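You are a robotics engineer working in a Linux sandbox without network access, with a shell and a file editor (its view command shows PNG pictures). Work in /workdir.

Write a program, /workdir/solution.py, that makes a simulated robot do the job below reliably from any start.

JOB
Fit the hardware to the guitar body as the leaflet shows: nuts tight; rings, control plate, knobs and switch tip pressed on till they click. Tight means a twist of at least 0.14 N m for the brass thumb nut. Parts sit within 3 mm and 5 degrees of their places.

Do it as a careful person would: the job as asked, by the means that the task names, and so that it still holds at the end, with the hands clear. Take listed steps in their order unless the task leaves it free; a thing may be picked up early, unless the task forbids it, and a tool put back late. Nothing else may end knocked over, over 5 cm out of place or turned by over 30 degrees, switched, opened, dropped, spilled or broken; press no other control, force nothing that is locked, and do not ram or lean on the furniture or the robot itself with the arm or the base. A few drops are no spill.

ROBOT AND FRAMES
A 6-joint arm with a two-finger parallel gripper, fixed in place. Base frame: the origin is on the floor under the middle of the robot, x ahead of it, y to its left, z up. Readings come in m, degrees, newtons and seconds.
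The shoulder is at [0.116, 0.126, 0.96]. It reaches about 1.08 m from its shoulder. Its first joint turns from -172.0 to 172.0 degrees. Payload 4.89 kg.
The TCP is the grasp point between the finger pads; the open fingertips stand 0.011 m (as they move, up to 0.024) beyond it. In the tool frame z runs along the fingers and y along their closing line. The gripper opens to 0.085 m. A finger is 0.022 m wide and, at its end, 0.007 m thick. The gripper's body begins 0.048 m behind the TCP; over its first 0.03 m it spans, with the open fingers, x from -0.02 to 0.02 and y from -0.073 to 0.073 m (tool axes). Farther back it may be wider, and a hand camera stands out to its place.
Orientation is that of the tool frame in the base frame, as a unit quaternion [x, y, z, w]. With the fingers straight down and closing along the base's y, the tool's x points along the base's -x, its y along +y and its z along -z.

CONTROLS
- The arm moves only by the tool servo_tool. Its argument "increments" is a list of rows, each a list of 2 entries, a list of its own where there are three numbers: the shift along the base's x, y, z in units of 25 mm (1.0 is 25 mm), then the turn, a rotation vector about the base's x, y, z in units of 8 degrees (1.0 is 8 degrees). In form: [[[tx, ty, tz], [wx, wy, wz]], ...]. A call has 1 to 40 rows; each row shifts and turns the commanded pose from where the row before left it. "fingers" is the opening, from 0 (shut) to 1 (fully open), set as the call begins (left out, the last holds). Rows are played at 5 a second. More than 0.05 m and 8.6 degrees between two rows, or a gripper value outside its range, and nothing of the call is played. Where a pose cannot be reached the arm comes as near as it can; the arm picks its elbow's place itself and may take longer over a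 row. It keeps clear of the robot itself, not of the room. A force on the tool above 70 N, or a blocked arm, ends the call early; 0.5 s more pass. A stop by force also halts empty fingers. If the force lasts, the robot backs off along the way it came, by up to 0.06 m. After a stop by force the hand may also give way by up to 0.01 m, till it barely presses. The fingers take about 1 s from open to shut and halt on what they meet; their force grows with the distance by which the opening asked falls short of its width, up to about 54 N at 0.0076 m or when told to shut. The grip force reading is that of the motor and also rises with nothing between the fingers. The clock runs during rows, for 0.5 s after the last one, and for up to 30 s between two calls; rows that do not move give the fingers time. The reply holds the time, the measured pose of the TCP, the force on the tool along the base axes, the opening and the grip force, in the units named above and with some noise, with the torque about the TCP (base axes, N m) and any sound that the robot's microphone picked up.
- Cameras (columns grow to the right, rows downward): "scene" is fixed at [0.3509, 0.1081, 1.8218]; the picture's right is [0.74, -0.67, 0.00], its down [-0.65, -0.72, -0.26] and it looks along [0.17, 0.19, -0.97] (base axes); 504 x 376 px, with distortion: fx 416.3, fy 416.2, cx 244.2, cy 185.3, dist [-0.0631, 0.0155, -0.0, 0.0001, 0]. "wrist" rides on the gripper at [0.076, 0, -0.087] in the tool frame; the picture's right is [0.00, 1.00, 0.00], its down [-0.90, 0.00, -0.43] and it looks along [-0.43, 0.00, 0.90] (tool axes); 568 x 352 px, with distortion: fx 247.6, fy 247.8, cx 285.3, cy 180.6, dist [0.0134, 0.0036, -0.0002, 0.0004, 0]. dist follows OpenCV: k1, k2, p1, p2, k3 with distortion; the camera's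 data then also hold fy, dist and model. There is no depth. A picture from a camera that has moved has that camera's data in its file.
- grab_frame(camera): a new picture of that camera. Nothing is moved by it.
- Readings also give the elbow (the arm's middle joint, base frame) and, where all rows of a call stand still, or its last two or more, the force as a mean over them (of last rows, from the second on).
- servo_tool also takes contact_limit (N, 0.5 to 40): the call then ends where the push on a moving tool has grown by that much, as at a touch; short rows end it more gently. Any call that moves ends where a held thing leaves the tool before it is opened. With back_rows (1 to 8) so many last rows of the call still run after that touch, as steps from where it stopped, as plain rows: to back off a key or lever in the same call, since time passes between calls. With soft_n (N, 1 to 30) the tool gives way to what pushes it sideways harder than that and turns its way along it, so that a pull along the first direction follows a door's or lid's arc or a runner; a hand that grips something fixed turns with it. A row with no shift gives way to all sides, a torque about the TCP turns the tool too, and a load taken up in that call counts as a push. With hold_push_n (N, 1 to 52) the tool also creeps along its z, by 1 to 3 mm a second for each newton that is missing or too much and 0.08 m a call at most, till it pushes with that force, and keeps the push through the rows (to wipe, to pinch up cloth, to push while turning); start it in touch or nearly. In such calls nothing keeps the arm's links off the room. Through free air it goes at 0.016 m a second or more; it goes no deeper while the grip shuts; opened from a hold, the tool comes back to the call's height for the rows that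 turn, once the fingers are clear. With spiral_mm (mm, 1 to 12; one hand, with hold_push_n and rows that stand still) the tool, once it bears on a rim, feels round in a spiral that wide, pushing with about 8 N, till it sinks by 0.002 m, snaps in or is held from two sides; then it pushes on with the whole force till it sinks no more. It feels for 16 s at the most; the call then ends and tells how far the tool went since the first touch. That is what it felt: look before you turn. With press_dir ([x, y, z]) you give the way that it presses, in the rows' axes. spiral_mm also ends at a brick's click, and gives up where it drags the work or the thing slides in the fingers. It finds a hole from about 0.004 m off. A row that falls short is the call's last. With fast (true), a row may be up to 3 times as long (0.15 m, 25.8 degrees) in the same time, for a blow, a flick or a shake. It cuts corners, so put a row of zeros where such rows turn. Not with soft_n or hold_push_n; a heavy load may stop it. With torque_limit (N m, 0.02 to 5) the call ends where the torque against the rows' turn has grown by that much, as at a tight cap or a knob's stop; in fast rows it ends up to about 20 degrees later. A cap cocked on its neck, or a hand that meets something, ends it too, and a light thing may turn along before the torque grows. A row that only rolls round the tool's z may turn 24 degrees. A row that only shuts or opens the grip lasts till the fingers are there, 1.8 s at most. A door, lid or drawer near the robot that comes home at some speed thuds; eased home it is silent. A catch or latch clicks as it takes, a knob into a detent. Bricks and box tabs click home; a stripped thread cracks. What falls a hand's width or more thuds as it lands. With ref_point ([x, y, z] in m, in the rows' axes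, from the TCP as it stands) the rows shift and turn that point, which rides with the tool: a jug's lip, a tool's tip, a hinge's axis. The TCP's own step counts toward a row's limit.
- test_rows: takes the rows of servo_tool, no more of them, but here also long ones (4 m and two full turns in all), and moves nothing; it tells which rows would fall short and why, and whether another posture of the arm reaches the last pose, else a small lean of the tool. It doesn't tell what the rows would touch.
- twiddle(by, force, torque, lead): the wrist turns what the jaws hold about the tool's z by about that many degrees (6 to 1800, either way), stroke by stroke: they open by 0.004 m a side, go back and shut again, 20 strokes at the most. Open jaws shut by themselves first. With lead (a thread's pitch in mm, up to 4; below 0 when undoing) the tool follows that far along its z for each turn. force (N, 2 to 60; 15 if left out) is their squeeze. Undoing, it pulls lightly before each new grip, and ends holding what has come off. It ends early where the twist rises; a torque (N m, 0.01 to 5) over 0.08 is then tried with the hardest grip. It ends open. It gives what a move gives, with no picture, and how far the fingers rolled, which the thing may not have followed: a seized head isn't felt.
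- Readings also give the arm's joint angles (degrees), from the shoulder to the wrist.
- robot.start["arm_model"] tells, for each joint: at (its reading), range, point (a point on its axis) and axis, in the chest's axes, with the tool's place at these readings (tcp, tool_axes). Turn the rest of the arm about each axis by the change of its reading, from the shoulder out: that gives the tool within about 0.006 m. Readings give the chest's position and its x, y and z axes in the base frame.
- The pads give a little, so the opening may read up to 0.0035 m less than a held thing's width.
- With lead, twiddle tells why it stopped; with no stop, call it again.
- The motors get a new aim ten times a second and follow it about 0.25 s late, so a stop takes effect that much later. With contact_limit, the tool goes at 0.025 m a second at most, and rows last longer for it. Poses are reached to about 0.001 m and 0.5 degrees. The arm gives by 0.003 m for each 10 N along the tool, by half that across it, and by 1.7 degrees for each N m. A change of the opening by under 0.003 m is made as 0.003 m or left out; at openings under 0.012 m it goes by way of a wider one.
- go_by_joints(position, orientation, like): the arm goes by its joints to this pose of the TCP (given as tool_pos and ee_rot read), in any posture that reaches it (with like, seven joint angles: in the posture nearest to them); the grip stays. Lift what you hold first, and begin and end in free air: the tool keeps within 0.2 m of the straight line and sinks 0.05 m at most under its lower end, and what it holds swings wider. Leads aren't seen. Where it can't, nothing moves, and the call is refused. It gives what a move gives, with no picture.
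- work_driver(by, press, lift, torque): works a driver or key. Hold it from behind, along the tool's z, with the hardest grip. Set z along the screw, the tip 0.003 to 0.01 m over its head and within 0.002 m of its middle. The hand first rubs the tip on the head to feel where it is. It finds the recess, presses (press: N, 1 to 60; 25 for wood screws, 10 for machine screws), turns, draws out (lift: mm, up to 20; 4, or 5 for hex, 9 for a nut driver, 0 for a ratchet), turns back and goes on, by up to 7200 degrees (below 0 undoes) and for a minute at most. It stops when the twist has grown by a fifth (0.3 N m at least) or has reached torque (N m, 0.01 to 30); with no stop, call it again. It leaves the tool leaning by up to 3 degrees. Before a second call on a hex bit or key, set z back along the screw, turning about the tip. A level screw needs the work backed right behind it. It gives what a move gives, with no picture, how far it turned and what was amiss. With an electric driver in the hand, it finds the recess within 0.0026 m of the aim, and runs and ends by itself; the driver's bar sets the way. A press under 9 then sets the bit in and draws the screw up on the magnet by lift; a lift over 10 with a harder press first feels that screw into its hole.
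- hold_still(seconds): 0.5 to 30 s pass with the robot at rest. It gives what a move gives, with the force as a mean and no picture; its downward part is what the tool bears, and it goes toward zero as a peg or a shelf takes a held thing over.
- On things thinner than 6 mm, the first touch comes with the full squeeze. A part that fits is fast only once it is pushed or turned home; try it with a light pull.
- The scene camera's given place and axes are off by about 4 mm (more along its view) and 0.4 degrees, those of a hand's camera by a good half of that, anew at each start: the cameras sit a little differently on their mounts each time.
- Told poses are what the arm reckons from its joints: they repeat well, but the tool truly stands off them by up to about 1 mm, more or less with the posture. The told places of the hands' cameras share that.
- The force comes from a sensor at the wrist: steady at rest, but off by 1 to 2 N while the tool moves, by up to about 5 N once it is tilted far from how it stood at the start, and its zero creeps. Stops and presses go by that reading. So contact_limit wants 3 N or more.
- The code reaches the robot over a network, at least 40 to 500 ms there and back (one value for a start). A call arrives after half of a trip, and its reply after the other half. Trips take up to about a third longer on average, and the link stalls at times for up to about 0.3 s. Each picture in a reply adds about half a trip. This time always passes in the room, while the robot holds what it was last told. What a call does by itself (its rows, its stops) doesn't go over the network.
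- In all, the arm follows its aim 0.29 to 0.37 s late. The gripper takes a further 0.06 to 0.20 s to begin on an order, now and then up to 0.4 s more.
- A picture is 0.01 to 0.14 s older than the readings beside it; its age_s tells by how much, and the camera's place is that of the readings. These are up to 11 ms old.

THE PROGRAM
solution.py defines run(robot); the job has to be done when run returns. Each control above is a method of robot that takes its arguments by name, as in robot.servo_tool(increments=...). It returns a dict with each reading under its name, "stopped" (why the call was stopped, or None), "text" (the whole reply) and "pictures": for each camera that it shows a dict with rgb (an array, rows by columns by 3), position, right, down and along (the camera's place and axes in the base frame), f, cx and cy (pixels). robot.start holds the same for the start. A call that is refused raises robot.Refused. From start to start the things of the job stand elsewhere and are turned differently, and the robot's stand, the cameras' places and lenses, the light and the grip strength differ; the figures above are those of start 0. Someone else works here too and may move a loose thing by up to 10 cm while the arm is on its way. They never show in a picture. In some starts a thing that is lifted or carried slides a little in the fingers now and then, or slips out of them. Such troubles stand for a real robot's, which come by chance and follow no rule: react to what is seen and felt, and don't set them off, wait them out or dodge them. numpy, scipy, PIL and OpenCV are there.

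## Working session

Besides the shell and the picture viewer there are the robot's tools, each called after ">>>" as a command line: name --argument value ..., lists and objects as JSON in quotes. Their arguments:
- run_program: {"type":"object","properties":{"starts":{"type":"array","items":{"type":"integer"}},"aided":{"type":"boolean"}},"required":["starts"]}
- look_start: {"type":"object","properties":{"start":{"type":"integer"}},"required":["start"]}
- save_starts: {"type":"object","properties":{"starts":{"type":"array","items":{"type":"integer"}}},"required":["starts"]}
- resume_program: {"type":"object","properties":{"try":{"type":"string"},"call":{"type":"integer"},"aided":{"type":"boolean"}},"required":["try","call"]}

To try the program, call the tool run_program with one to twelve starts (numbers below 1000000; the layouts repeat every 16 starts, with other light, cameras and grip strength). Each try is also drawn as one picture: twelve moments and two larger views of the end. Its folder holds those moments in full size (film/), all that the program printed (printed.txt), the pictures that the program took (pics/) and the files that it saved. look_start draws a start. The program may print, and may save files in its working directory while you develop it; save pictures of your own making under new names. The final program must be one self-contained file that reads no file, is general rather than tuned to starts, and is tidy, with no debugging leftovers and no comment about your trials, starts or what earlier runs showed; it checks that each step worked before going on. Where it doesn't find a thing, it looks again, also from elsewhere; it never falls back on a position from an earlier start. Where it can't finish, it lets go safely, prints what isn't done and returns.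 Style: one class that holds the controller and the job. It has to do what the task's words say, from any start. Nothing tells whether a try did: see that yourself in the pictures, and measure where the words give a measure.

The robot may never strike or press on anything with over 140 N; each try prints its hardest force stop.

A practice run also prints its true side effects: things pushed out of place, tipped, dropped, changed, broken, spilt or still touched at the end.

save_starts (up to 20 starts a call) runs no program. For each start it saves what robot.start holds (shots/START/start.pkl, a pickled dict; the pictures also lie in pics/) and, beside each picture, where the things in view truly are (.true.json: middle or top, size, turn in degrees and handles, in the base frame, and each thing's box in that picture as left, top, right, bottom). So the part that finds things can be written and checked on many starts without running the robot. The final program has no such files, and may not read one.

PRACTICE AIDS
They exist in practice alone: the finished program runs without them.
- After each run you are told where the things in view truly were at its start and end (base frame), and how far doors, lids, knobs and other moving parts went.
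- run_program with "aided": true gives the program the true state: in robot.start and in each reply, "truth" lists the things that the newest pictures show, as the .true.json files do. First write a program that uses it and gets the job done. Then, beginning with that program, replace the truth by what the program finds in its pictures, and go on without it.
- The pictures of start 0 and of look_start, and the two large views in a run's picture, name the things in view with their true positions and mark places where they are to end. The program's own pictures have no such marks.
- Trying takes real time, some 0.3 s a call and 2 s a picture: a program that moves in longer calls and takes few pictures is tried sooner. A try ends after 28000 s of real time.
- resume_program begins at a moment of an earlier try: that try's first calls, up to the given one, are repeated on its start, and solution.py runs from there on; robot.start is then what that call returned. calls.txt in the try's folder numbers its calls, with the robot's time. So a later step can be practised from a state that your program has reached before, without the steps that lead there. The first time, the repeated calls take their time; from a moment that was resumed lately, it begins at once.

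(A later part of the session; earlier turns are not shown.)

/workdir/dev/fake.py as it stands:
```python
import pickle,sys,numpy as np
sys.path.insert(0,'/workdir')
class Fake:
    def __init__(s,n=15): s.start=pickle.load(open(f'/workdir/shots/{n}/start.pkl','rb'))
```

>>> run_program --starts '[400,401,402,403,404,405]'

```text
start 400: the program ran to its end; ended at 1641 s after 623 calls; force stops 0; side effects: none; picture: runs/045_start400/film.png
truly, at the start (base frame, m): guitar body middle [0.547, 0.335, 0.773], turned -37.0 degrees; maple pickup middle [0.674, 0.068, 0.762], turned 53.0 degrees; walnut pickup middle [0.885, 0.126, 0.762], turned -12.0 degrees; bridge middle [0.341, 0.653, 0.756], turned 85.0 degrees; tailpiece middle [0.383, 0.604, 0.755], turned -42.0 degrees; pickup ring middle [0.709, 0.118, 0.753], turned -129.0 degrees; pickup ring middle [0.784, 0.031, 0.753], turned 135.0 degrees; brass thumb nut middle [0.42, 0.534, 0.755], turned -129.0 degrees; brass thumb nut middle [0.422, 0.681, 0.746], turned 112.0 degrees; control plate middle [0.293, 0.527, 0.764], turned -25.0 degrees; wooden knob middle [0.417, 0.589, 0.757], turned 48.0 degrees; wooden knob middle [0.304, 0.415, 0.757], turned 32.0 degrees; switch tip middle [0.242, 0.444, 0.746], turned -76.0 degrees; hardware board middle [0.338, 0.554, 0.744], turned -42.0 degrees
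truly, at the end (base frame, m): guitar body middle [0.546, 0.335, 0.773], turned -37.0 degrees; maple pickup middle [0.599, 0.297, 0.781], turned -37.0 degrees; walnut pickup middle [0.539, 0.342, 0.781], turned -37.0 degrees; bridge middle [0.498, 0.373, 0.791], turned 143.0 degrees; tailpiece middle [0.459, 0.402, 0.788], turned -37.0 degrees; pickup ring middle [0.539, 0.342, 0.785], turned -37.0 degrees; pickup ring middle [0.598, 0.297, 0.785], turned 144.0 degrees; brass thumb nut middle [0.435, 0.369, 0.8], turned 170.0 degrees; brass thumb nut middle [0.484, 0.435, 0.8], turned 73.0 degrees; control plate middle [0.437, 0.299, 0.784], turned -37.0 degrees; wooden knob middle [0.437, 0.299, 0.793], turned 24.0 degrees; wooden knob middle [0.408, 0.321, 0.793], turned -22.0 degrees; switch tip middle [0.466, 0.277, 0.794], turned 95.0 degrees; hardware board middle [0.338, 0.554, 0.744], turned -42.0 degrees; guitar leaflet middle [0.78, 0.538, 0.873], turned -45.0 degrees
Trouble: the maple pickup has slipped out of the fingers
Trouble: the ring has slipped out of the fingers
Trouble: the knob has slipped out of the fingers
All the hardware is fitted.

start 401: the program ran to its end; ended at 1467 s after 567 calls; force stops 0; side effects: none; picture: runs/045_start401/film.png
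truly, at the start (base frame, m): guitar body middle [0.588, 0.497, 0.773], turned -48.0 degrees; maple pickup middle [0.856, 0.356, 0.762], turned 40.0 degrees; walnut pickup middle [0.924, 0.28, 0.761], turned 178.0 degrees; bridge middle [0.37, 0.827, 0.754], turned 41.0 degrees; tailpiece middle [0.438, 0.764, 0.755], turned -52.0 degrees; pickup ring middle [0.742, 0.279, 0.753], turned -46.0 degrees; pickup ring middle [0.823, 0.221, 0.753], turned 65.0 degrees; brass thumb nut middle [0.452, 0.709, 0.755], turned -52.0 degrees; brass thumb nut middle [0.416, 0.847, 0.755], turned -177.0 degrees; control plate middle [0.383, 0.656, 0.764], turned 123.0 degrees; wooden knob middle [0.22, 0.697, 0.748], turned 4.0 degrees; wooden knob middle [0.319, 0.655, 0.757], turned 27.0 degrees; switch tip middle [0.281, 0.789, 0.746], turned -63.0 degrees
truly, at the end (base frame, m): guitar body middle [0.588, 0.497, 0.773], turned -48.0 degrees; maple pickup middle [0.632, 0.451, 0.781], turned -48.0 degrees; walnut pickup middle [0.582, 0.506, 0.781], turned 133.0 degrees; bridge middle [0.547, 0.544, 0.791], turned -48.0 degrees; tailpiece middle [0.514, 0.579, 0.788], turned -47.0 degrees; pickup ring middle [0.582, 0.505, 0.785], turned 132.0 degrees; pickup ring middle [0.632, 0.451, 0.785], turned 133.0 degrees; brass thumb nut middle [0.485, 0.552, 0.8], turned -92.0 degrees; brass thumb nut middle [0.545, 0.607, 0.8], turned 133.0 degrees; control plate middle [0.474, 0.482, 0.784], turned -47.0 degrees; wooden knob middle [0.474, 0.482, 0.793], turned -1.0 degrees; wooden knob middle [0.449, 0.509, 0.793], turned 9.0 degrees; switch tip middle [0.498, 0.456, 0.794], turned 41.0 degrees; hardware board middle [0.385, 0.723, 0.744], turned -52.0 degrees; guitar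 leaflet middle [0.815, 0.731, 0.873], turned -41.0 degrees
All the hardware is fitted.

start 402: the program ran to its end; ended at 1583 s after 531 calls; force stops 0; side effects: none; picture: runs/045_start402/film.png
truly, at the start (base frame, m): guitar body middle [0.565, 0.473, 0.773], turned -42.0 degrees; maple pickup middle [0.822, 0.35, 0.762], turned -47.0 degrees; walnut pickup middle [0.95, 0.28, 0.757], turned -51.0 degrees; bridge middle [0.356, 0.803, 0.756], turned -112.0 degrees; tailpiece middle [0.395, 0.741, 0.755], turned -45.0 degrees; pickup ring middle [0.736, 0.292, 0.753], turned 95.0 degrees; pickup ring middle [0.815, 0.215, 0.753], turned 131.0 degrees; brass thumb nut middle [0.317, 0.704, 0.755], turned -45.0 degrees; brass thumb nut middle [0.431, 0.876, 0.746], turned -109.0 degrees; control plate middle [0.351, 0.624, 0.764], turned -36.0 degrees; wooden knob middle [0.24, 0.718, 0.748], turned 32.0 degrees; wooden knob middle [0.3, 0.777, 0.748], turned 47.0 degrees; switch tip middle [0.257, 0.622, 0.755], turned -148.0 degrees; pickup board middle [0.795, 0.27, 0.744], turned -47.0 degrees
truly, at the end (base frame, m): guitar body middle [0.565, 0.473, 0.773], turned -42.0 degrees; maple pickup middle [0.614, 0.432, 0.781], turned 138.0 degrees; walnut pickup middle [0.559, 0.481, 0.781], turned 138.0 degrees; bridge middle [0.52, 0.516, 0.791], turned -42.0 degrees; tailpiece middle [0.484, 0.547, 0.788], turned -42.0 degrees; pickup ring middle [0.559, 0.481, 0.785], turned 138.0 degrees; pickup ring middle [0.614, 0.432, 0.785], turned 138.0 degrees; brass thumb nut middle [0.457, 0.517, 0.8], turned -87.0 degrees; brass thumb nut middle [0.512, 0.578, 0.8], turned 3.0 degrees; control plate middle [0.453, 0.447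, 0.784], turned -42.0 degrees; wooden knob middle [0.426, 0.471, 0.793], turned -77.0 degrees; wooden knob middle [0.453, 0.447, 0.793], turned -48.0 degrees; switch tip middle [0.48, 0.422, 0.794], turned -169.0 degrees; hardware board middle [0.346, 0.693, 0.744], turned -45.0 degrees; guitar leaflet middle [0.772, 0.686, 0.873], turned -51.0 degrees
Trouble: the tailpiece is no longer where it was
All the hardware is fitted.

start 403: the program ran to its end; ended at 1493 s after 546 calls; force stops 0; side effects: none; picture: runs/045_start403/film.png
truly, at the start (base frame, m): guitar body middle [0.665, 0.501, 0.773], turned -45.0 degrees; maple pickup middle [0.866, 0.345, 0.762], turned 62.0 degrees; walnut pickup middle [0.94, 0.204, 0.762], turned -116.0 degrees; bridge middle [0.394, 0.792, 0.756], turned -39.0 degrees; tailpiece middle [0.45, 0.748, 0.755], turned -45.0 degrees; pickup ring middle [0.784, 0.238, 0.753], turned 150.0 degrees; pickup ring middle [0.85, 0.17, 0.753], turned 53.0 degrees; brass thumb nut middle [0.494, 0.641, 0.746], turned 115.0 degrees; brass thumb nut middle [0.542, 0.831, 0.746], turned -46.0 degrees; control plate middle [0.399, 0.645, 0.764], turned -57.0 degrees; wooden knob middle [0.499, 0.73, 0.757], turned -167.0 degrees; wooden knob middle [0.385, 0.542, 0.748], turned -99.0 degrees; switch tip middle [0.328, 0.601, 0.755], turned 117.0 degrees
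truly, at the end (base frame, m): guitar body middle [0.665, 0.501, 0.773], turned -45.0 degrees; maple pickup middle [0.713, 0.457, 0.781], turned -45.0 degrees; walnut pickup middle [0.659, 0.51, 0.781], turned -45.0 degrees; bridge middle [0.622, 0.545, 0.791], turned -45.0 degrees; tailpiece middle [0.588, 0.58, 0.788], turned -45.0 degrees; pickup ring middle [0.712, 0.457, 0.785], turned -44.0 degrees; pickup ring middle [0.659, 0.509, 0.785], turned 136.0 degrees; brass thumb nut middle [0.559, 0.55, 0.8], turned 90.0 degrees; brass thumb nut middle [0.617, 0.609, 0.8], turned 17.0 degrees; control plate middle [0.552, 0.48, 0.784], turned -45.0 degrees; wooden knob middle [0.552, 0.48, 0.793], turned 170.0 degrees; wooden knob middle [0.526, 0.506, 0.793], turned -171.0 degrees; switch tip middle [0.578, 0.455, 0.794], turned -172.0 degrees; guitar leaflet middle [0.851, 0.686, 0.873], turned -43.0 degrees; hardware board middle [0.402, 0.699, 0.744], turned -45.0 degrees
Trouble: the maple pickup has slipped out of the fingers
Trouble: the ring has slipped out of the fingers
All the hardware is fitted.

start 404: the program ran to its end; ended at 1555 s after 559 calls; force stops 0; side effects: none; picture: runs/045_start404/film.png
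truly, at the start (base frame, m): guitar body middle [0.562, 0.471, 0.773], turned -47.0 degrees; maple pickup middle [0.774, 0.301, 0.762], turned -45.0 degrees; walnut pickup middle [0.862, 0.2, 0.76], turned -144.0 degrees; bridge middle [0.284, 0.751, 0.755], turned -12.0 degrees; tailpiece middle [0.359, 0.706, 0.755], turned -45.0 degrees; pickup ring middle [0.664, 0.223, 0.753], turned 27.0 degrees; pickup ring middle [0.787, 0.165, 0.753], turned 47.0 degrees; brass thumb nut middle [0.369, 0.583, 0.749], turned -140.0 degrees; brass thumb nut middle [0.454, 0.757, 0.746], turned 41.0 degrees; control plate middle [0.293, 0.64, 0.764], turned -45.0 degrees; wooden knob middle [0.192, 0.595, 0.757], turned 83.0 degrees; wooden knob middle [0.155, 0.647, 0.749], turned -132.0 degrees; switch tip middle [0.319, 0.534, 0.746], turned 104.0 degrees; pickup board middle [0.75, 0.219, 0.744], turned -45.0 degrees
truly, at the end (base frame, m): guitar body middle [0.562, 0.471, 0.773], turned -47.0 degrees; maple pickup middle [0.607, 0.425, 0.781], turned -47.0 degrees; walnut pickup middle [0.555, 0.479, 0.781], turned 133.0 degrees; bridge middle [0.521, 0.517, 0.791], turned -47.0 degrees; tailpiece middle [0.486, 0.552, 0.788], turned -47.0 degrees; pickup ring middle [0.556, 0.479, 0.785], turned 133.0 degrees; pickup ring middle [0.606, 0.425, 0.785], turned 134.0 degrees; brass thumb nut middle [0.458, 0.524, 0.8], turned 149.0 degrees; brass thumb nut middle [0.517, 0.58, 0.8], turned -2.0 degrees; control plate middle [0.447, 0.454, 0.784], turned -47.0 degrees; wooden knob middle [0.423, 0.48, 0.793], turned 65.0 degrees; wooden knob middle [0.447, 0.454, 0.793], turned 155.0 degrees; switch tip middle [0.472, 0.428, 0.794], turned 51.0 degrees; hardware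 board middle [0.311, 0.658, 0.744], turned -45.0 degrees; guitar leaflet middle [0.752, 0.655, 0.873], turned -42.0 degrees
All the hardware is fitted.

start 405: the program ran to its end; ended at 4665 s after 948 calls; force stops 0; side effects: none; picture: runs/045_start405/film.png
truly, at the start (base frame, m): guitar body middle [0.579, 0.488, 0.773], turned -45.0 degrees; maple pickup middle [0.847, 0.317, 0.762], turned -18.0 degrees; walnut pickup middle [0.894, 0.236, 0.76], turned -110.0 degrees; bridge middle [0.3, 0.774, 0.747], turned 137.0 degrees; tailpiece middle [0.394, 0.741, 0.755], turned -45.0 degrees; pickup ring middle [0.701, 0.247, 0.753], turned -167.0 degrees; pickup ring middle [0.774, 0.188, 0.753], turned -45.0 degrees; brass thumb nut middle [0.414, 0.612, 0.746], turned 163.0 degrees; brass thumb nut middle [0.523, 0.741, 0.746], turned 161.0 degrees; control plate middle [0.329, 0.675, 0.764], turned -45.0 degrees; wooden knob middle [0.24, 0.601, 0.749], turned 122.0 degrees; wooden knob middle [0.22, 0.644, 0.757], turned -120.0 degrees; switch tip middle [0.237, 0.716, 0.746], turned 120.0 degrees; hardware board middle [0.346, 0.693, 0.744], turned -45.0 degrees
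truly, at the end (base frame, m): guitar body middle [0.579, 0.488, 0.773], turned -45.0 degrees; maple pickup middle [0.625, 0.444, 0.781], turned -45.0 degrees; walnut pickup middle [0.574, 0.496, 0.781], turned -45.0 degrees; bridge middle [0.536, 0.532, 0.791], turned 135.0 degrees; tailpiece middle [0.501, 0.566, 0.788], turned -45.0 degrees; pickup ring middle [0.573, 0.496, 0.785], turned -45.0 degrees; pickup ring middle [0.626, 0.443, 0.785], turned 135.0 degrees; brass thumb nut middle [0.473, 0.537, 0.8], turned 77.0 degrees; brass thumb nut middle [0.531, 0.595, 0.8], turned 137.0 degrees; control plate middle [0.39, 0.585, 0.784], turned -43.0 degrees; wooden knob middle [0.24, 0.601, 0.749], turned 122.0 degrees; wooden knob middle [0.223, 0.64, 0.757], turned -120.0 degrees; switch tip middle [0.237, 0.716, 0.746], turned 120.0 degrees; yellow plug middle [1.087, 0.358, 0.751], turned 45.0 degrees; yellow plug middle [1.115, 0.386, 0.751], turned 45.0 degrees; green plug middle [1.142, 0.413, 0.751], turned 45.0 degrees
Trouble: the fingers did not close on the bridge
Trouble: the control plate has slipped out of the fingers
Trouble: the control plate was not found
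Trouble: the control plate was not found
Trouble: the control plate was not found
Not done: control plate, switch tip, knob, knob
```

```bash
cd /workdir; ls runs/045_start405 runs/045_start405/film; ls runs/045_start405/pics | wc -l; cat runs/045_start405/printed.txt; wc -l runs/045_start405/calls.txt
```

```text
runs/045_start405:
calls.txt
film
film.png
pics
printed.txt
solution.py

runs/045_start405/film:
00_0s.png
01_51s.png
02_195s.png
03_322s.png
04_508s.png
05_943s.png
06_1509s.png
07_1890s.png
08_2361s.png
09_2941s.png
10_4039s.png
11_4665s.png
734
Trouble: the fingers did not close on the bridge
Trouble: the control plate has slipped out of the fingers
Trouble: the control plate was not found
Trouble: the control plate was not found
Trouble: the control plate was not found
Not done: control plate, switch tip, knob, knob
948 runs/045_start405/calls.txt
```

View /workdir/runs/045_start405/film.png

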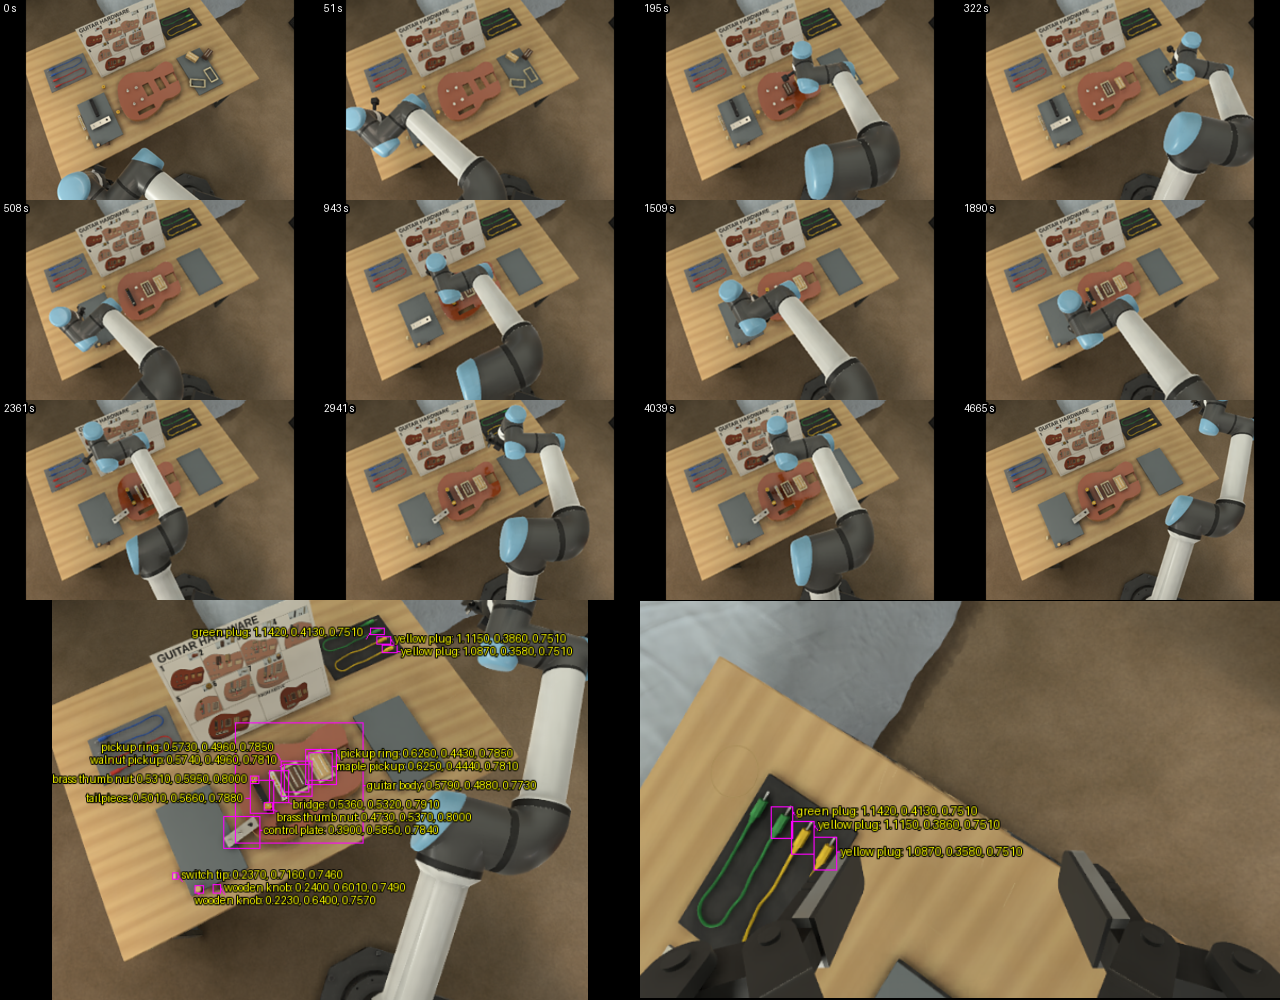

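```bash
cd /workdir && grep -n "" runs/045_start405/calls.txt | sed -n 395,470p | cut -c1-200; ls runs/045_start405/pics | sed -n 190,260p | tr '\n' ' '; cat dev/mkstate.py; cat dev/x_debug.py
```

```text
395:395 1348.8 s grab_frame
396:396 1371.3 s servo_tool
397:397 1371.4 s grab_frame
398:398 1374.7 s servo_tool
399:399 1374.7 s grab_frame
400:400 1389.6 s servo_tool
401:401 1389.7 s grab_frame
402:402 1392.9 s servo_tool
403:403 1393.0 s grab_frame
404:404 1409.8 s servo_tool
405:405 1409.9 s grab_frame
406:406 1417.0 s servo_tool
407:407 1417.1 s grab_frame
408:408 1428.5 s servo_tool
409:409 1428.6 s grab_frame
410:410 1431.5 s servo_tool
411:411 1431.5 s grab_frame
412:412 1445.3 s servo_tool
413:413 1445.4 s grab_frame
414:414 1449.5 s servo_tool
415:415 1449.6 s grab_frame
416:416 1458.2 s servo_tool
417:417 1458.3 s grab_frame
418:418 1460.6 s servo_tool
419:419 1460.7 s grab_frame
420:420 1474.4 s servo_tool
421:421 1474.5 s grab_frame
422:422 1479.2 s servo_tool
423:423 1479.3 s grab_frame
424:424 1509.3 s servo_tool
425:425 1509.4 s grab_frame
426:426 1513.0 s servo_tool
427:427 1513.1 s grab_frame
428:428 1538.2 s servo_tool
429:429 1538.3 s grab_frame
430:430 1542.8 s servo_tool
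431:431 1542.9 s grab_frame
432:432 1570.4 s servo_tool
433:433 1570.5 s grab_frame
434:434 1575.5 s servo_tool
435:435 1575.6 s grab_frame
436:436 1602.6 s servo_tool
437:437 1602.7 s grab_frame
438:438 1610.6 s servo_tool
439:439 1610.7 s grab_frame
440:440 1635.2 s servo_tool
441:441 1635.2 s grab_frame
442:442 1640.1 s servo_tool
443:443 1640.2 s grab_frame
444:444 1658.1 s servo_tool
445:445 1658.2 s grab_frame
446:446 1662.8 s servo_tool
447:447 1662.9 s grab_frame
448:448 1690.0 s servo_tool
449:449 1692.6 s servo_tool
450:450 1692.7 s grab_frame
451:451 1698.0 s servo_tool
452:452 1698.0 s grab_frame
453:453 1714.3 s servo_tool
454:454 1714.3 s grab_frame
455:455 1717.2 s servo_tool
456:456 1717.3 s grab_frame
457:457 1746.3 s servo_tool
458:458 1746.4 s grab_frame
459:459 1753.5 s servo_tool
460:460 1753.5 s grab_frame
461:461 1768.0 s servo_tool
462:462 1768.0 s grab_frame
463:463 1770.9 s servo_tool
464:464 1771.0 s grab_frame
465:465 1790.1 s servo_tool
466:466 1790.2 s grab_frame
467:467 1796.1 s servo_tool
468:468 1796.2 s grab_frame
469:469 1807.8 s servo_tool
470:470 1807.9 s grab_frame
414_wrist.png 416_wrist.json 416_wrist.png 418_wrist.json 418_wrist.png 421_wrist.json 421_wrist.png 423_wrist.json 423_wrist.png 425_wrist.json 425_wrist.png 427_wrist.json 427_wrist.png 429_wrist.json 429_wrist.png 432_wrist.json 432_wrist.png 434_wrist.json 434_wrist.png 436_wrist.json 436_wrist.png 438_wrist.json 438_wrist.png 440_wrist.json 440_wrist.png 443_wrist.json 443_wrist.png 445_wrist.json 445_wrist.png 447_wrist.json 447_wrist.png 449_wrist.json 449_wrist.png 451_wrist.json 451_wrist.png 453_wrist.json 453_wrist.png 455_wrist.json 455_wrist.png 458_wrist.json 458_wrist.png 460_wrist.json 460_wrist.png 462_wrist.json 462_wrist.png 464_wrist.json 464_wrist.png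 466_wrist.json 466_wrist.png 468_wrist.json 468_wrist.png 470_wrist.json 470_wrist.png 472_wrist.json 472_wrist.png 474_wrist.json 474_wrist.png 477_wrist.json 477_wrist.png 479_wrist.json 479_wrist.png 481_wrist.json 481_wrist.png 483_wrist.json 483_wrist.png 485_wrist.json 485_wrist.png 487_wrist.json 487_wrist.png 490_wrist.json 490_wrist.png """mkstate.py RUN CALL > code that rebuilds the job as it stood at that view, for resume_program"""
import sys; sys.path.insert(0,'/workdir/dev')
from runs import *
from fake import Fake
e=views(sys.argv[1]).info[int(sys.argv[2])]; s=Fake().start
print("\n\nimport time\nSTATE =",dict(things=[(n,T.round(6).tolist()) for n,T in e['things']],tone=e['tone'].tolist(),mount=(inverse(e['cam'][0])@e['pose']).tolist(),camera=(inverse(e['tool'])@e['cam'][0]).tolist(),arm={k:np.array(v).tolist() for k,v in vars(GuitarJob(Fake()).arm).items()}))
print('''
def revive(cls, robot):
    job = cls.__new__(cls); job.robot, job.sounds = robot, ""; job.guitar = None; job.skew = 0.0; job.offset = np.zeros(3); job.read(robot.start)
    job.arm = Record(**{k: np.array(v) for k, v in STATE["arm"].items()}); job.camera = np.array(STATE["camera"]); job.mount = Record(pose=np.array(STATE["mount"]))
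    job.tone = np.float32(STATE["tone"]); job.mats = []; job.slots = [Record(**vars(s)) for s in SLOTS]
    job.parts = [Record(name=s.name, shape=SHAPES[s.name], pose=None, seen=None, mistaken=[], staged=False, leaned=False, misses=0, searches=0) for s in SLOTS]
    job.snags, job.held, job.grasp, job.width, job.sag, job.grasps, job.tare = [], None, None, 0.0, 0.0, {}, job.force
    for n, T in STATE["things"]:
        T = np.array(T)
        if n == "guitar": job.guitar = T; job.table = T[2, 3] - 0.04
        elif n == "mat": job.mats.append((MAT, T))
        elif n == "leaflet": job.stand_leaflet(T)
        else: p = [p for p in job.parts if p.name == n and p.pose is None][0]; p.pose, p.seen = T, apply(T, p.shape.centre)
    for s in job.slots:
        for p in job.loose():
            if not s.part and p.name == s.name and p.pose is not None and length(p.pose[:3, 3] - job.place_of(s, s.seat)[:3, 3]) < 0.007: s.part, s.done = p, True
    return job
''')


# ================= development only =================
import time, pickle, traceback
def _r(v, k=1): return np.round(np.asarray(v, float), k).tolist()
def _rel(A, B):
    D = inverse(A) @ B
    return _r(np.r_[D[:3, 3] * 1000, Rotation.from_matrix(D[:3, :3]).as_rotvec(degrees=True)])
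_LOG = open("log.txt", "w")
_SCORES = []; _EDGES = []
_score = score; _edge = edge_match
def score(*a):
    v = _score(*a); _SCORES.append(v); return v
def edge_match(*a):
    v = _edge(*a); _EDGES.append(v); return v
_RAW = [None]; _make_view = make_view
def make_view(p):
    _RAW[0] = np.ascontiguousarray(p["rgb"]); return _make_view(p)
class Debug(GuitarJob):
    calls = 0; views = []; npic = 0
    def log(self, *a, loud=False):
        print("[%d t%.0f]" % (self.calls, self.reply["t"]), *a, file=_LOG, flush=True)
        if loud: print("[%d]" % self.calls, *a)
    def body(self, T): return _r(apply(inverse(self.guitar), T[:3, 3]) * 1000) if self.guitar is not None else _r(T[:3, 3], 3)
    def read(self, reply):
        r = super().read(reply)
        if reply is not self.robot.start: self.calls += 1
        extra = {k: v for k, v in reply.items() if k not in ('t','tool_pos','ee_rot','force','moment','grip_width','gripper_force','joint angles','elbow','chest position','chest axes','stopped','text','pictures','truth','mean force','stops so far','arm_model',"joints allow a turn about the tool's z of") and not k.startswith('stopped in')}
        if extra or reply.get("stopped") and "changed by as much" not in reply["stopped"]: self.log("   reply", str(reply.get("stopped"))[:110], extra, "tcp", self.body(self.tool) if hasattr(self, "guitar") else "", "w%.1f" % (self.opening * 1e3), "F", _r(self.force))
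        return r
    def look(self):
        v = super().look(); self.calls += 1
        self.views.append(dict(call=self.calls, jpg=cv2.imencode(".jpg", _RAW[0], [cv2.IMWRITE_JPEG_QUALITY, 97, cv2.IMWRITE_JPEG_SAMPLING_FACTOR, cv2.IMWRITE_JPEG_SAMPLING_FACTOR_444])[1], cam=(v.told, v.focal, v.middle, v.lens), why=[f.name for f in traceback.extract_stack()[-5:-1]], pose=v.pose, tool=self.tool, opening=self.opening, tone=self.tone, things=self.named(), held=self.held and (self.held.name, self.tool @ inverse(self.grasp))))
        return v
    def named(self):
        return [(p.name, p.pose) for p in self.parts if p.pose is not None and p is not self.held] + [("guitar", self.guitar)] + [("mat", T) for _, T in self.mats] + [("leaflet", T) for _, T in self.leaflet[:1]]
    def where(self, p): return None if p.pose is None else "%s %s t%d" % (p.name[:6], _r(apply(p.pose, p.shape.centre), 3), angle(p.pose[:3, 2], Z))
    def calibrate(self):
        v = super().calibrate(); self.log("calibrated", _r(self.guitar[:3, 3], 4), "%.1f" % yaw_of(self.guitar), "edges %.2f" % _EDGES[-1], "mount", _rel(np.eye(4), self.mount.pose)); return v
    def place_camera(self, views):
        c = self.camera.copy(); super().place_camera(views)
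        self.log("camera", _r(c[:3, 3] * 1e3), "->", _r(self.camera[:3, 3] * 1e3), "offsets", [_r((v.told @ inverse(self.camera) - v.reading)[:3, 3] * 1e3) for v in views])
    def feel_top(self):
        h = super().feel_top(); self.log('felt', '%.1f' % ((h - self.guitar[2, 3]) * 1e3), _r(self.guitar[2, 3], 4), _rel(np.eye(4), self.mount.pose)); return h
    def survey(self):
        super().survey(); self.log("survey missing", [p.name for p in self.parts if p.pose is None]); return True
    def look_closely(self, part, bearing):
        v, T, views = super().look_closely(part, bearing)
        self.log("   close", part.name, "%.2f" % v, None if T is None else "%s t%d" % (_r(apply(T, part.shape.centre), 3), angle(T[:3, 2], Z)), len(views)); return v, T, views
    def candidates(self, shape, maps, views, count):
        c = super().candidates(shape, maps, views, count)
        if maps.cell > 0.0012: self.log("   cand", [n for n in SHAPES if SHAPES[n] is shape][0], ["%.2f %s t%d" % (v, _r(apply(T, shape.centre), 3), angle(T[:3, 2], Z)) for v, T in c[:count + 1]])
        return c
    def hunt(self, part, rounds):
        self.log("HUNT", part.name, rounds, loud=True); yield from super().hunt(part, rounds)
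    def pick(self, part, plan, views):
        self.log("pick", self.where(part), "c%.0f w%.0f+%.0f tilt %.0f/%.0f" % (plan.cost, plan.width * 1e3, (plan.opening - plan.width) * 1e3, angle(plan.take[:3, 2], -Z), angle((plan.target @ plan.grasp)[:3, 2], -Z)), "tip", _r(apply(plan.grasp, finger_reach(plan.width) * Z) * 1e3), "shallow" * int(plan.shallow))
        P, n = part.pose, len(_EDGES)
        try: super().pick(part, plan, views)
        finally: self.log("   picked w%.1f" % (self.opening * 1e3), "edges", _r(_EDGES[n:], 2), "moved", _rel(P, part.pose)[:3], "off", _rel(plan.grasp, self.grasp) if self.held else "")
    def shove(self, part):
        self.log("SHOVE", self.where(part), loud=True); super().shove(part)
    def sight_load(self, view, touched=False):
        G, n = self.grasp, len(_EDGES); v = super().sight_load(view, touched)
        c = self.held.shape.centre
        self.log("   inhand", _r((apply(inverse(self.grasp), c) - apply(inverse(G), c)) * 1e3), _rel(np.eye(4), inverse(self.grasp) @ G)[3:], _r(_EDGES[n:-1], 2), "w%.1f" % (self.opening * 1e3), "d", _r(self.offset * 1e3), "" if v else "FAR %.2f" % max(_EDGES[n:])); return v
    def sight_guitar(self, view):
        g, n = self.guitar, len(_EDGES); ok = super().sight_guitar(view)
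        self.log("   guitar", _rel(g, self.guitar), _r(_EDGES[n:], 2), loud=not ok or len(_EDGES) > n + 1); return ok
    def home_in(self, goal, *a):
        n = self.calls; super().home_in(goal, *a)
        if self.calls > n + 6 or length(self.force - self.tare) > 2.5: self.log("   home_in", self.calls - n, _r((self.tool[:3, 3] - goal[:3, 3]) * 1e3), "F", _r(self.force - self.tare))
    slot = SLOTS[0]
    def off(self):
        return _rel(self.guitar @ self.slot.pose, self.tool @ inverse(self.grasp))[:5] if self.held else self.body(self.tool)
    def lower(self, goal, step, limit):
        a = self.off(); ok = super().lower(goal, step, limit)
        self.log("   lower", a, "->", self.off(), "free" if ok else "touch", "F", _r(self.force - self.tare)); return ok
    def play(self, rows, **o):
        ok = super().play(rows, **o)
        if "hold_push_n" in o: self.log("   push", o, self.off(), "F", _r(self.force - self.tare))
        return ok
    def set_down(self, target):
        self.log("set_down", self.body(target), _r(target[2, :3], 0)); super().set_down(target)
    def insert(self, slot, spin):
        self.log("insert", slot.name); super().insert(slot, spin)
    def measure(self, slot, views, lo, hi):
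        ok = super().measure(slot, views, lo, hi)
        self.log("inspect", slot.name, ok, "%.2f" % _BEST[0][0], _rel(self.place_of(slot, 0), _BEST[0][1]), loud=not ok); return ok
    def fill(self, slot):
        self.slot = slot; self.log("==== fill", slot.name); t0 = time.process_time()
        try: r = super().fill(slot)
        except RuntimeError as e: self.log("TROUBLE", e); raise
        self.log("done" if slot.done else "staged", self.sounds, "cpu %.0f" % (time.process_time() - t0)); return r
_BEST = [None]; _best_of = best_of
def best_of(t):
    _BEST[0] = _best_of(t); return _BEST[0]
def run(robot):
    job = Debug(robot)
    try: job.do()
    except Exception:
        job.log("\n".join(l[:150] for l in traceback.format_exc().splitlines() if "~~" not in l and "^^" not in l)[-700:], loud=True)
    finally:
        pickle.dump(job.views, open("views.pkl", "wb")); job.log("end t%.0f cpu %.0f" % (job.reply["t"], time.process_time()), loud=True)
```

```bash
cd /workdir && cat src/b_vision.py
```

```text
# ---------------------------------------------------------------- pictures

def make_view(picture):
    """A picture with its camera; `told` is the camera's pose as the robot gives it."""
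    axes = Rotation.from_matrix(np.stack([picture[k] for k in ("right", "down", "along")], 1)).as_matrix()
    told = pose(axes, picture["position"])
    return Record(told=told, pose=told, image=cv2.GaussianBlur(np.float32(picture["rgb"]), (0, 0), 0.6),
                  focal=np.array([picture["f"], picture.get("fy", picture["f"])]),
                  middle=np.array([picture["cx"], picture["cy"]]),
                  lens=np.asarray(picture.get("dist", np.zeros(5)), float), hand=[], table=None)


def to_pixels(view, points):
    """Pixels of points that are given in the camera's frame."""
    flat = points[..., :2] / np.maximum(points[..., 2:], MM)
    x, y = flat[..., 0], flat[..., 1]
    k1, k2, p1, p2, k3 = view.lens
    r = np.minimum(x * x + y * y, 3.0)
    bent = np.stack([x * k + 2 * p1 * x * y + p2 * (r + 2 * x * x),
                     y * k + p1 * (r + 2 * y * y) + 2 * p2 * x * y], -1)
    return bent * view.focal + view.middle


def project(view, points):
    return to_pixels(view, apply(inverse(view.pose), points))


def sample(image, pixels, how=cv2.INTER_LINEAR):
    grid = np.float32(pixels).reshape(len(pixels), -1, 2)
    values = cv2.remap(image, grid[..., 0], grid[..., 1], how, borderMode=cv2.BORDER_REPLICATE)
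    return values.reshape(pixels.shape[:-1] + image.shape[2:])


def in_sight(view, points, things):
    """Which points the view shows; `things` are the (shape, pose) that may be in the way."""
    pixels = project(view, points)
    seen = ((pixels > 3) & (pixels < np.array(view.image.shape[1::-1]) - 4)).all(1)
    for (shape, T), grow in [(t, 0.6 * MM) for t in view.hand] + [(t, -0.1 * MM) for t in things]:
        if seen.any():
            back = inverse(T)
            seen[seen] = ~hidden(shape, apply(back, view.pose[:3, 3]), apply(back, points[seen]), grow)
    return seen


def edges_from(shape, eye):
    """The edges of a shape with the flanks of its round solids, as seen from a point in its frame."""
    rows = [shape.edges]
    for post in shape.posts:
        to_eye = (eye - post.middle) * [1, 1, 0]
        lean = min(post.half[0] / max(length(to_eye), 1e-6), 1.0)
        for side, z in product((-1, 1), spaced(post.half[2] - MM, 1.5 * MM)):
            out = unit(to_eye) * lean + side * np.cross(Z, unit(to_eye)) * np.sqrt(1 - lean ** 2)
            rows.append([[*(post.middle + out * post.half[0] + z * Z), *Z, post.edges.mean() * (lean < 0.3)]])
    return np.vstack(rows)


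def outline_in(view, shape, T, others):
    """The edge points of a shape that a view shows: world points, pixels, normals and trust."""
    rows = edges_from(shape, apply(inverse(T), view.pose[:3, 3]))
    rows = rows[in_sight(view, apply(T, rows[:, :3]), [(shape, T), *others])]
    points = apply(T, rows[:, :3])
    pixels = project(view, points)
    run = project(view, points + rows[:, 3:6] @ T[:3, :3].T * 1e-4) - pixels
    scale = view.focal[0] * 1e-4 / length(points - view.pose[:3, 3])
    tangents = unit(run)
    normals = tangents[:, ::-1] * [1, -1]
    apart = pixels[None] - pixels[:, None]
    across, along = np.abs((apart * normals[:, None]).sum(2)), np.abs((apart * tangents[:, None]).sum(2))
    crowded = ((across > 0.7) & (across < 2.2) & (along < 2.5) & (np.abs(tangents @ tangents.T) > 0.97)).any(1)
    return points, pixels, normals, rows[:, 6] * np.minimum(length(run) / scale, 1) * np.where(crowded, 0.4, 1)


def find_edges(view, pixels, normals, reach):
    """Along each normal, how far off the likeliest edge is and how clear it is, from 0 to 1."""
    steps = np.arange(-reach - 1.5, reach + 1.6, 0.5)
    tangents = normals[:, ::-1] * [-1, 1]
    grid = (pixels[:, None, None] + steps[:, None, None] * normals[:, None, None]
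            + np.array([-1, 0, 1])[:, None] * tangents[:, None, None])
    patch = sample(view.image, grid, cv2.INTER_CUBIC)
    profile = patch.mean(2)
    slope = length(profile[:, 2:] - profile[:, :-2])
    skew = length(patch[:, 1:-1, 2] - patch[:, 1:-1, 0]) / 2
    contrast = np.maximum(slope - skew, 0) / (length(profile[:, 1:-1]) + 40)
    peaks = (slope[:, 1:-1] >= slope[:, 2:]) & (slope[:, 1:-1] > slope[:, :-2])
    clear = (contrast / (contrast + 0.03))[:, 1:-1] * peaks
    best, row = np.argmax(clear * np.exp(-0.5 * (steps[2:-2] / reach) ** 2), 1), np.arange(len(pixels))
    before, at, after = (slope[row, best + k] for k in range(3))
    fine = np.clip(0.5 * (before - after) / np.minimum(before - 2 * at + after, -1e-6), -0.5, 0.5)
    return steps[2:-2][best] + 0.5 * fine, clear[row, best]


def pixel_slopes(view, points, normals, about, axes):
    """How pixels move along their normals as points shift along and turn about these axes."""
    moves = [np.broadcast_to(a, points.shape) for a in axes.T] + [np.cross(a, points - about) for a in axes.T]
    moved = project(view, points + np.array(moves) * 1e-5) - project(view, points)
    return (moved * normals).sum(2).T / 1e-5


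def fit(shape, start, views, freedom, reaches, others=(), axes=np.eye(3), mount=None):
    """Move a shape from `start` till its edges lie on those of the views.

    `freedom` is how far (mm, degrees) it may be off along and about `axes`. With `mount`, the
    place of the camera on the hand is fitted too, and kept in that record.
    """
    spread = np.r_[np.array(freedom[:3]) * MM, np.radians(freedom[3:])]
    if mount:
        spread = np.r_[spread, [5 * MM] * 3, np.radians([0.6] * 3)]
    state, T = np.zeros(len(spread)), start
    frame = pose(axes, apply(start, shape.centre))
    for reach in reaches:
        slopes, offsets, trusts = [], [], []
        for view in views:
            points, pixels, normals, trust = outline_in(view, shape, T, others)
            if len(points) < 4:
                continue
            offset, clear = find_edges(view, pixels, normals, reach)
            slope = pixel_slopes(view, points, normals, apply(T, shape.centre), axes)
            if mount:
                slope = np.hstack([slope, -pixel_slopes(view, points, normals, view.pose[:3, 3], view.pose[:3, :3])])
            slopes.append(slope * spread)
            offsets.append(offset)
            trusts.append(trust * clear ** 2)
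        if not slopes:
            break
        slope, offset, trust = np.vstack(slopes), np.concatenate(offsets), np.concatenate(trusts)
        step = np.zeros(len(spread))
        for _ in range(5):
            weight = trust / (1 + ((offset - slope @ step) / (0.35 * reach)) ** 2) / (0.7 * reach) ** 2
            step = np.linalg.solve(slope.T @ (slope * weight[:, None]) + np.eye(len(spread)),
                                   slope.T @ (weight * offset) - state)
        state += step
        T = frame @ nudge(state * spread) @ inverse(frame) @ start
        if mount:
            mount.pose = mount.pose @ nudge((step * spread)[6:])
            for view in views:
                view.pose = view.told @ mount.pose
    return T


def tone(rgb):
    """Colours as the logarithms of red over green, green over blue, and green."""
    return np.log(np.maximum(rgb, 0) + 4) @ np.float32([[1, 0, 0], [-1, 1, 1], [0, -1, 0]])


def likeness(tones, paints, upward=1.0):
    """How well tones, taken against that of the table, suit these paints; side faces are darker and vary more."""
    side = 1 - np.clip(upward, 0, 1)[..., None]
    off = (tones - PAINTS[paints, :3] - side * SIDE_TONES[paints]) / PAINTS[paints, 3:] / (1 + 0.7 * side)
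    return 1 / (1 + dot(off, off) / 4) ** 2


def edge_match(shape, T, views, others=(), share=0.0):
    """How well the views bear out the edges of a shape at T, from 0 to 1; at least this share of them should show."""
    found, sought = 0.0, 3.0
    for view in views:
        _, pixels, normals, trust = outline_in(view, shape, T, others)
        if len(pixels):
            offset, clear = find_edges(view, pixels, normals, 1.5)
            found += trust @ (clear * np.exp(-0.5 * (offset / 0.8) ** 2))
            sought += trust.sum()
    return found / max(sought, share * shape.edges[:, 6].sum())


def paint_match(shape, T, views, others=()):
    """How well the views bear out its paints, from 0 to 1. A hole has to be darker than the face around it."""
    points, normals = apply(T, shape.faces[:, :3]), shape.faces[:, 3:] @ T[:3, :3].T
    found, sought = np.zeros((2, len(PAINTS)))
    for view in views:
        seen = dot(unit(view.pose[:3, 3] - points), normals) > 0.35
        seen &= (shape.paints != PAINT["steel"]) | (normals[:, 2] > 0.5)
        seen[seen] = in_sight(view, points[seen] + normals[seen] * 0.2 * MM, [(shape, T), *others])
        if seen.any():
            paints, facing = shape.paints[seen], normals[seen]
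            tones = tone(sample(view.image, project(view, points[seen]))) - view.table
            suits, weights = likeness(tones, paints, facing[:, 2]), np.clip(facing[:, 2], 0.3, 1)
            holes = paints == PAINT["hole"]
            around = ~holes & (facing @ facing[np.argmax(holes)] > 0.9)
            if around.any():
                suits[holes] = np.clip((np.median(tones[around, 2]) - tones[holes, 2]) / 0.6, 0, 1)
                weights[holes] = 3.0
            found += np.bincount(paints, suits * weights, len(PAINTS))
            sought += np.bincount(paints, weights, len(PAINTS))
    if not sought.any():
        return 0.0
    return np.exp(np.average(np.log(found / np.maximum(sought, 1e-9) + 0.03), weights=sought ** 0.3))


def score(shape, T, views, others=(), share=0.0):
    return edge_match(shape, T, views, others, share) * (0.15 + paint_match(shape, T, views, others))


# ---------------------------------------------------------------- searching

def chart(views, frame, half, cell, others=()):
    """Evidence on a grid of level planes: for a height, maps of edges in 8 directions and of each paint."""
    x, y = np.meshgrid(*(np.arange(-h, h, cell) for h in half))
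    flat = np.stack([x, y, 0 * x], -1)
    sides = np.float32(heading(np.arange(8) * 22.5))

    @cache
    def layer(level):
        points = apply(frame, flat + level * 2 * cell * Z)
        total, count = np.zeros((8 + len(PAINTS),) + x.shape, np.float32), np.zeros(x.shape, np.float32)
        for view in views:
            coarse = points[2::4, 2::4]
            seen = in_sight(view, coarse.reshape(-1, 3), others).reshape(coarse.shape[:2])
            if not seen.any():
                continue
            seen = cv2.resize(np.float32(seen), x.shape[::-1]) ** 2
            blur = 0.4 * cell * view.focal[0] / length(view.pose[:3, 3] - coarse).min()
            image = sample(cv2.GaussianBlur(view.image, (0, 0), blur), project(view, points))
            down, right = np.gradient(image, axis=(0, 1))
            slopes = np.array([length(right * a + down * b) for a, b, _ in sides])
            contrast = np.maximum(slopes - np.roll(slopes, 4, 0), 0) / (length(image) + 40)
            tones = tone(image) - view.table
            total += seen * np.array([*(contrast / (contrast + 0.03)), *(likeness(tones, p) for p in PAINT.values())])
            count += seen
        return total / np.maximum(count, 0.7)

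    return Record(layer=layer, frame=frame, cell=cell, points=flat)


def stencil(shape, rest, cell):
    """The edges and paints of a resting shape that show from above, as rows of (point, channel, weight)."""
    back = inverse(rest)

    def shown(points):
        return sum(~hidden(shape, apply(back, 0.3 * Z + 0.08 * side), points, -0.1 * MM)
                   for side in heading(np.arange(4) * 90.0 + 45)) >= 3

    edges = edges_from(shape, apply(back, Z))
    tangents = edges[:, 3:6] @ rest[:3, :3].T
    flanks = np.arange(len(edges)) >= len(shape.edges)
    keep = (shown(edges[:, :3]) | flanks) & (abs(tangents[:, 2]) < 0.85) & (edges[:, 6] > 0)
    top = (shape.faces[:, 3:] @ rest[2, :3] > 0.5) & shown(shape.faces[:, :3] + shape.faces[:, 3:] * 0.2 * MM)
    keep, top = (np.flatnonzero(k)[::1 + k.sum() // most] for k, most in ((keep, 70), (top, 45)))
    weights = np.bincount(shape.paints[top], minlength=len(PAINTS))[shape.paints[top]] ** -0.6
    return Record(edges=apply(rest, edges[keep, :3]), trusts=edges[keep, 6] / edges[keep, 6].sum(),
                  normals=np.degrees(np.arctan2(tangents[keep, 1], tangents[keep, 0])) + 90,
                  faces=apply(rest, shape.faces[top, :3]), paints=shape.paints[top],
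                  weights=weights / max(weights.sum(), 1e-9))


def search(maps, shape, rest, floors, spins, count):
    """The likeliest poses of a shape that rests in a given way; `floors` maps heights to where they are."""
    marks, (rows, columns) = stencil(shape, rest, maps.cell), maps.points.shape[:2]

    def gather(points, channels, weights):
        total = np.zeros((rows, columns), np.float32)
        cells = np.int32(np.round(points / maps.cell / [1, 1, 2]))
        for (x, y, level), channel, weight in zip(cells, channels, weights):
            total[max(-y, 0):rows - max(y, 0), max(-x, 0):columns - max(x, 0)] += np.float32(weight) * maps.layer(
                level)[channel, max(y, 0):rows + min(y, 0), max(x, 0):columns + min(x, 0)]
        return total

    poses = [shift(z=height) @ turn(Z, spin) for height in floors if np.any(floors[height]) for spin in spins]
    best, which = np.zeros((rows, columns), np.float32), np.zeros((rows, columns), int)
    for k, T in enumerate(poses):
        edges = gather(apply(T, marks.edges), np.int32(np.round((marks.normals + yaw_of(T)) / 22.5)) % 8, marks.trusts)
        value = edges * (0.15 + gather(apply(T, marks.faces), 8 + marks.paints, marks.weights)) * floors[T[2, 3]]
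        which[value > best] = k
        best = np.maximum(best, value)
    peaks = np.argwhere((best == maximum_filter(best, int(8 * MM / maps.cell) + 3)) & (best > 0.02))
    peaks = sorted(map(tuple, peaks), key=lambda peak: -best[peak])[:count]
    return [maps.frame @ shift(*maps.points[p]) @ poses[which[p]] @ rest for p in peaks]
```

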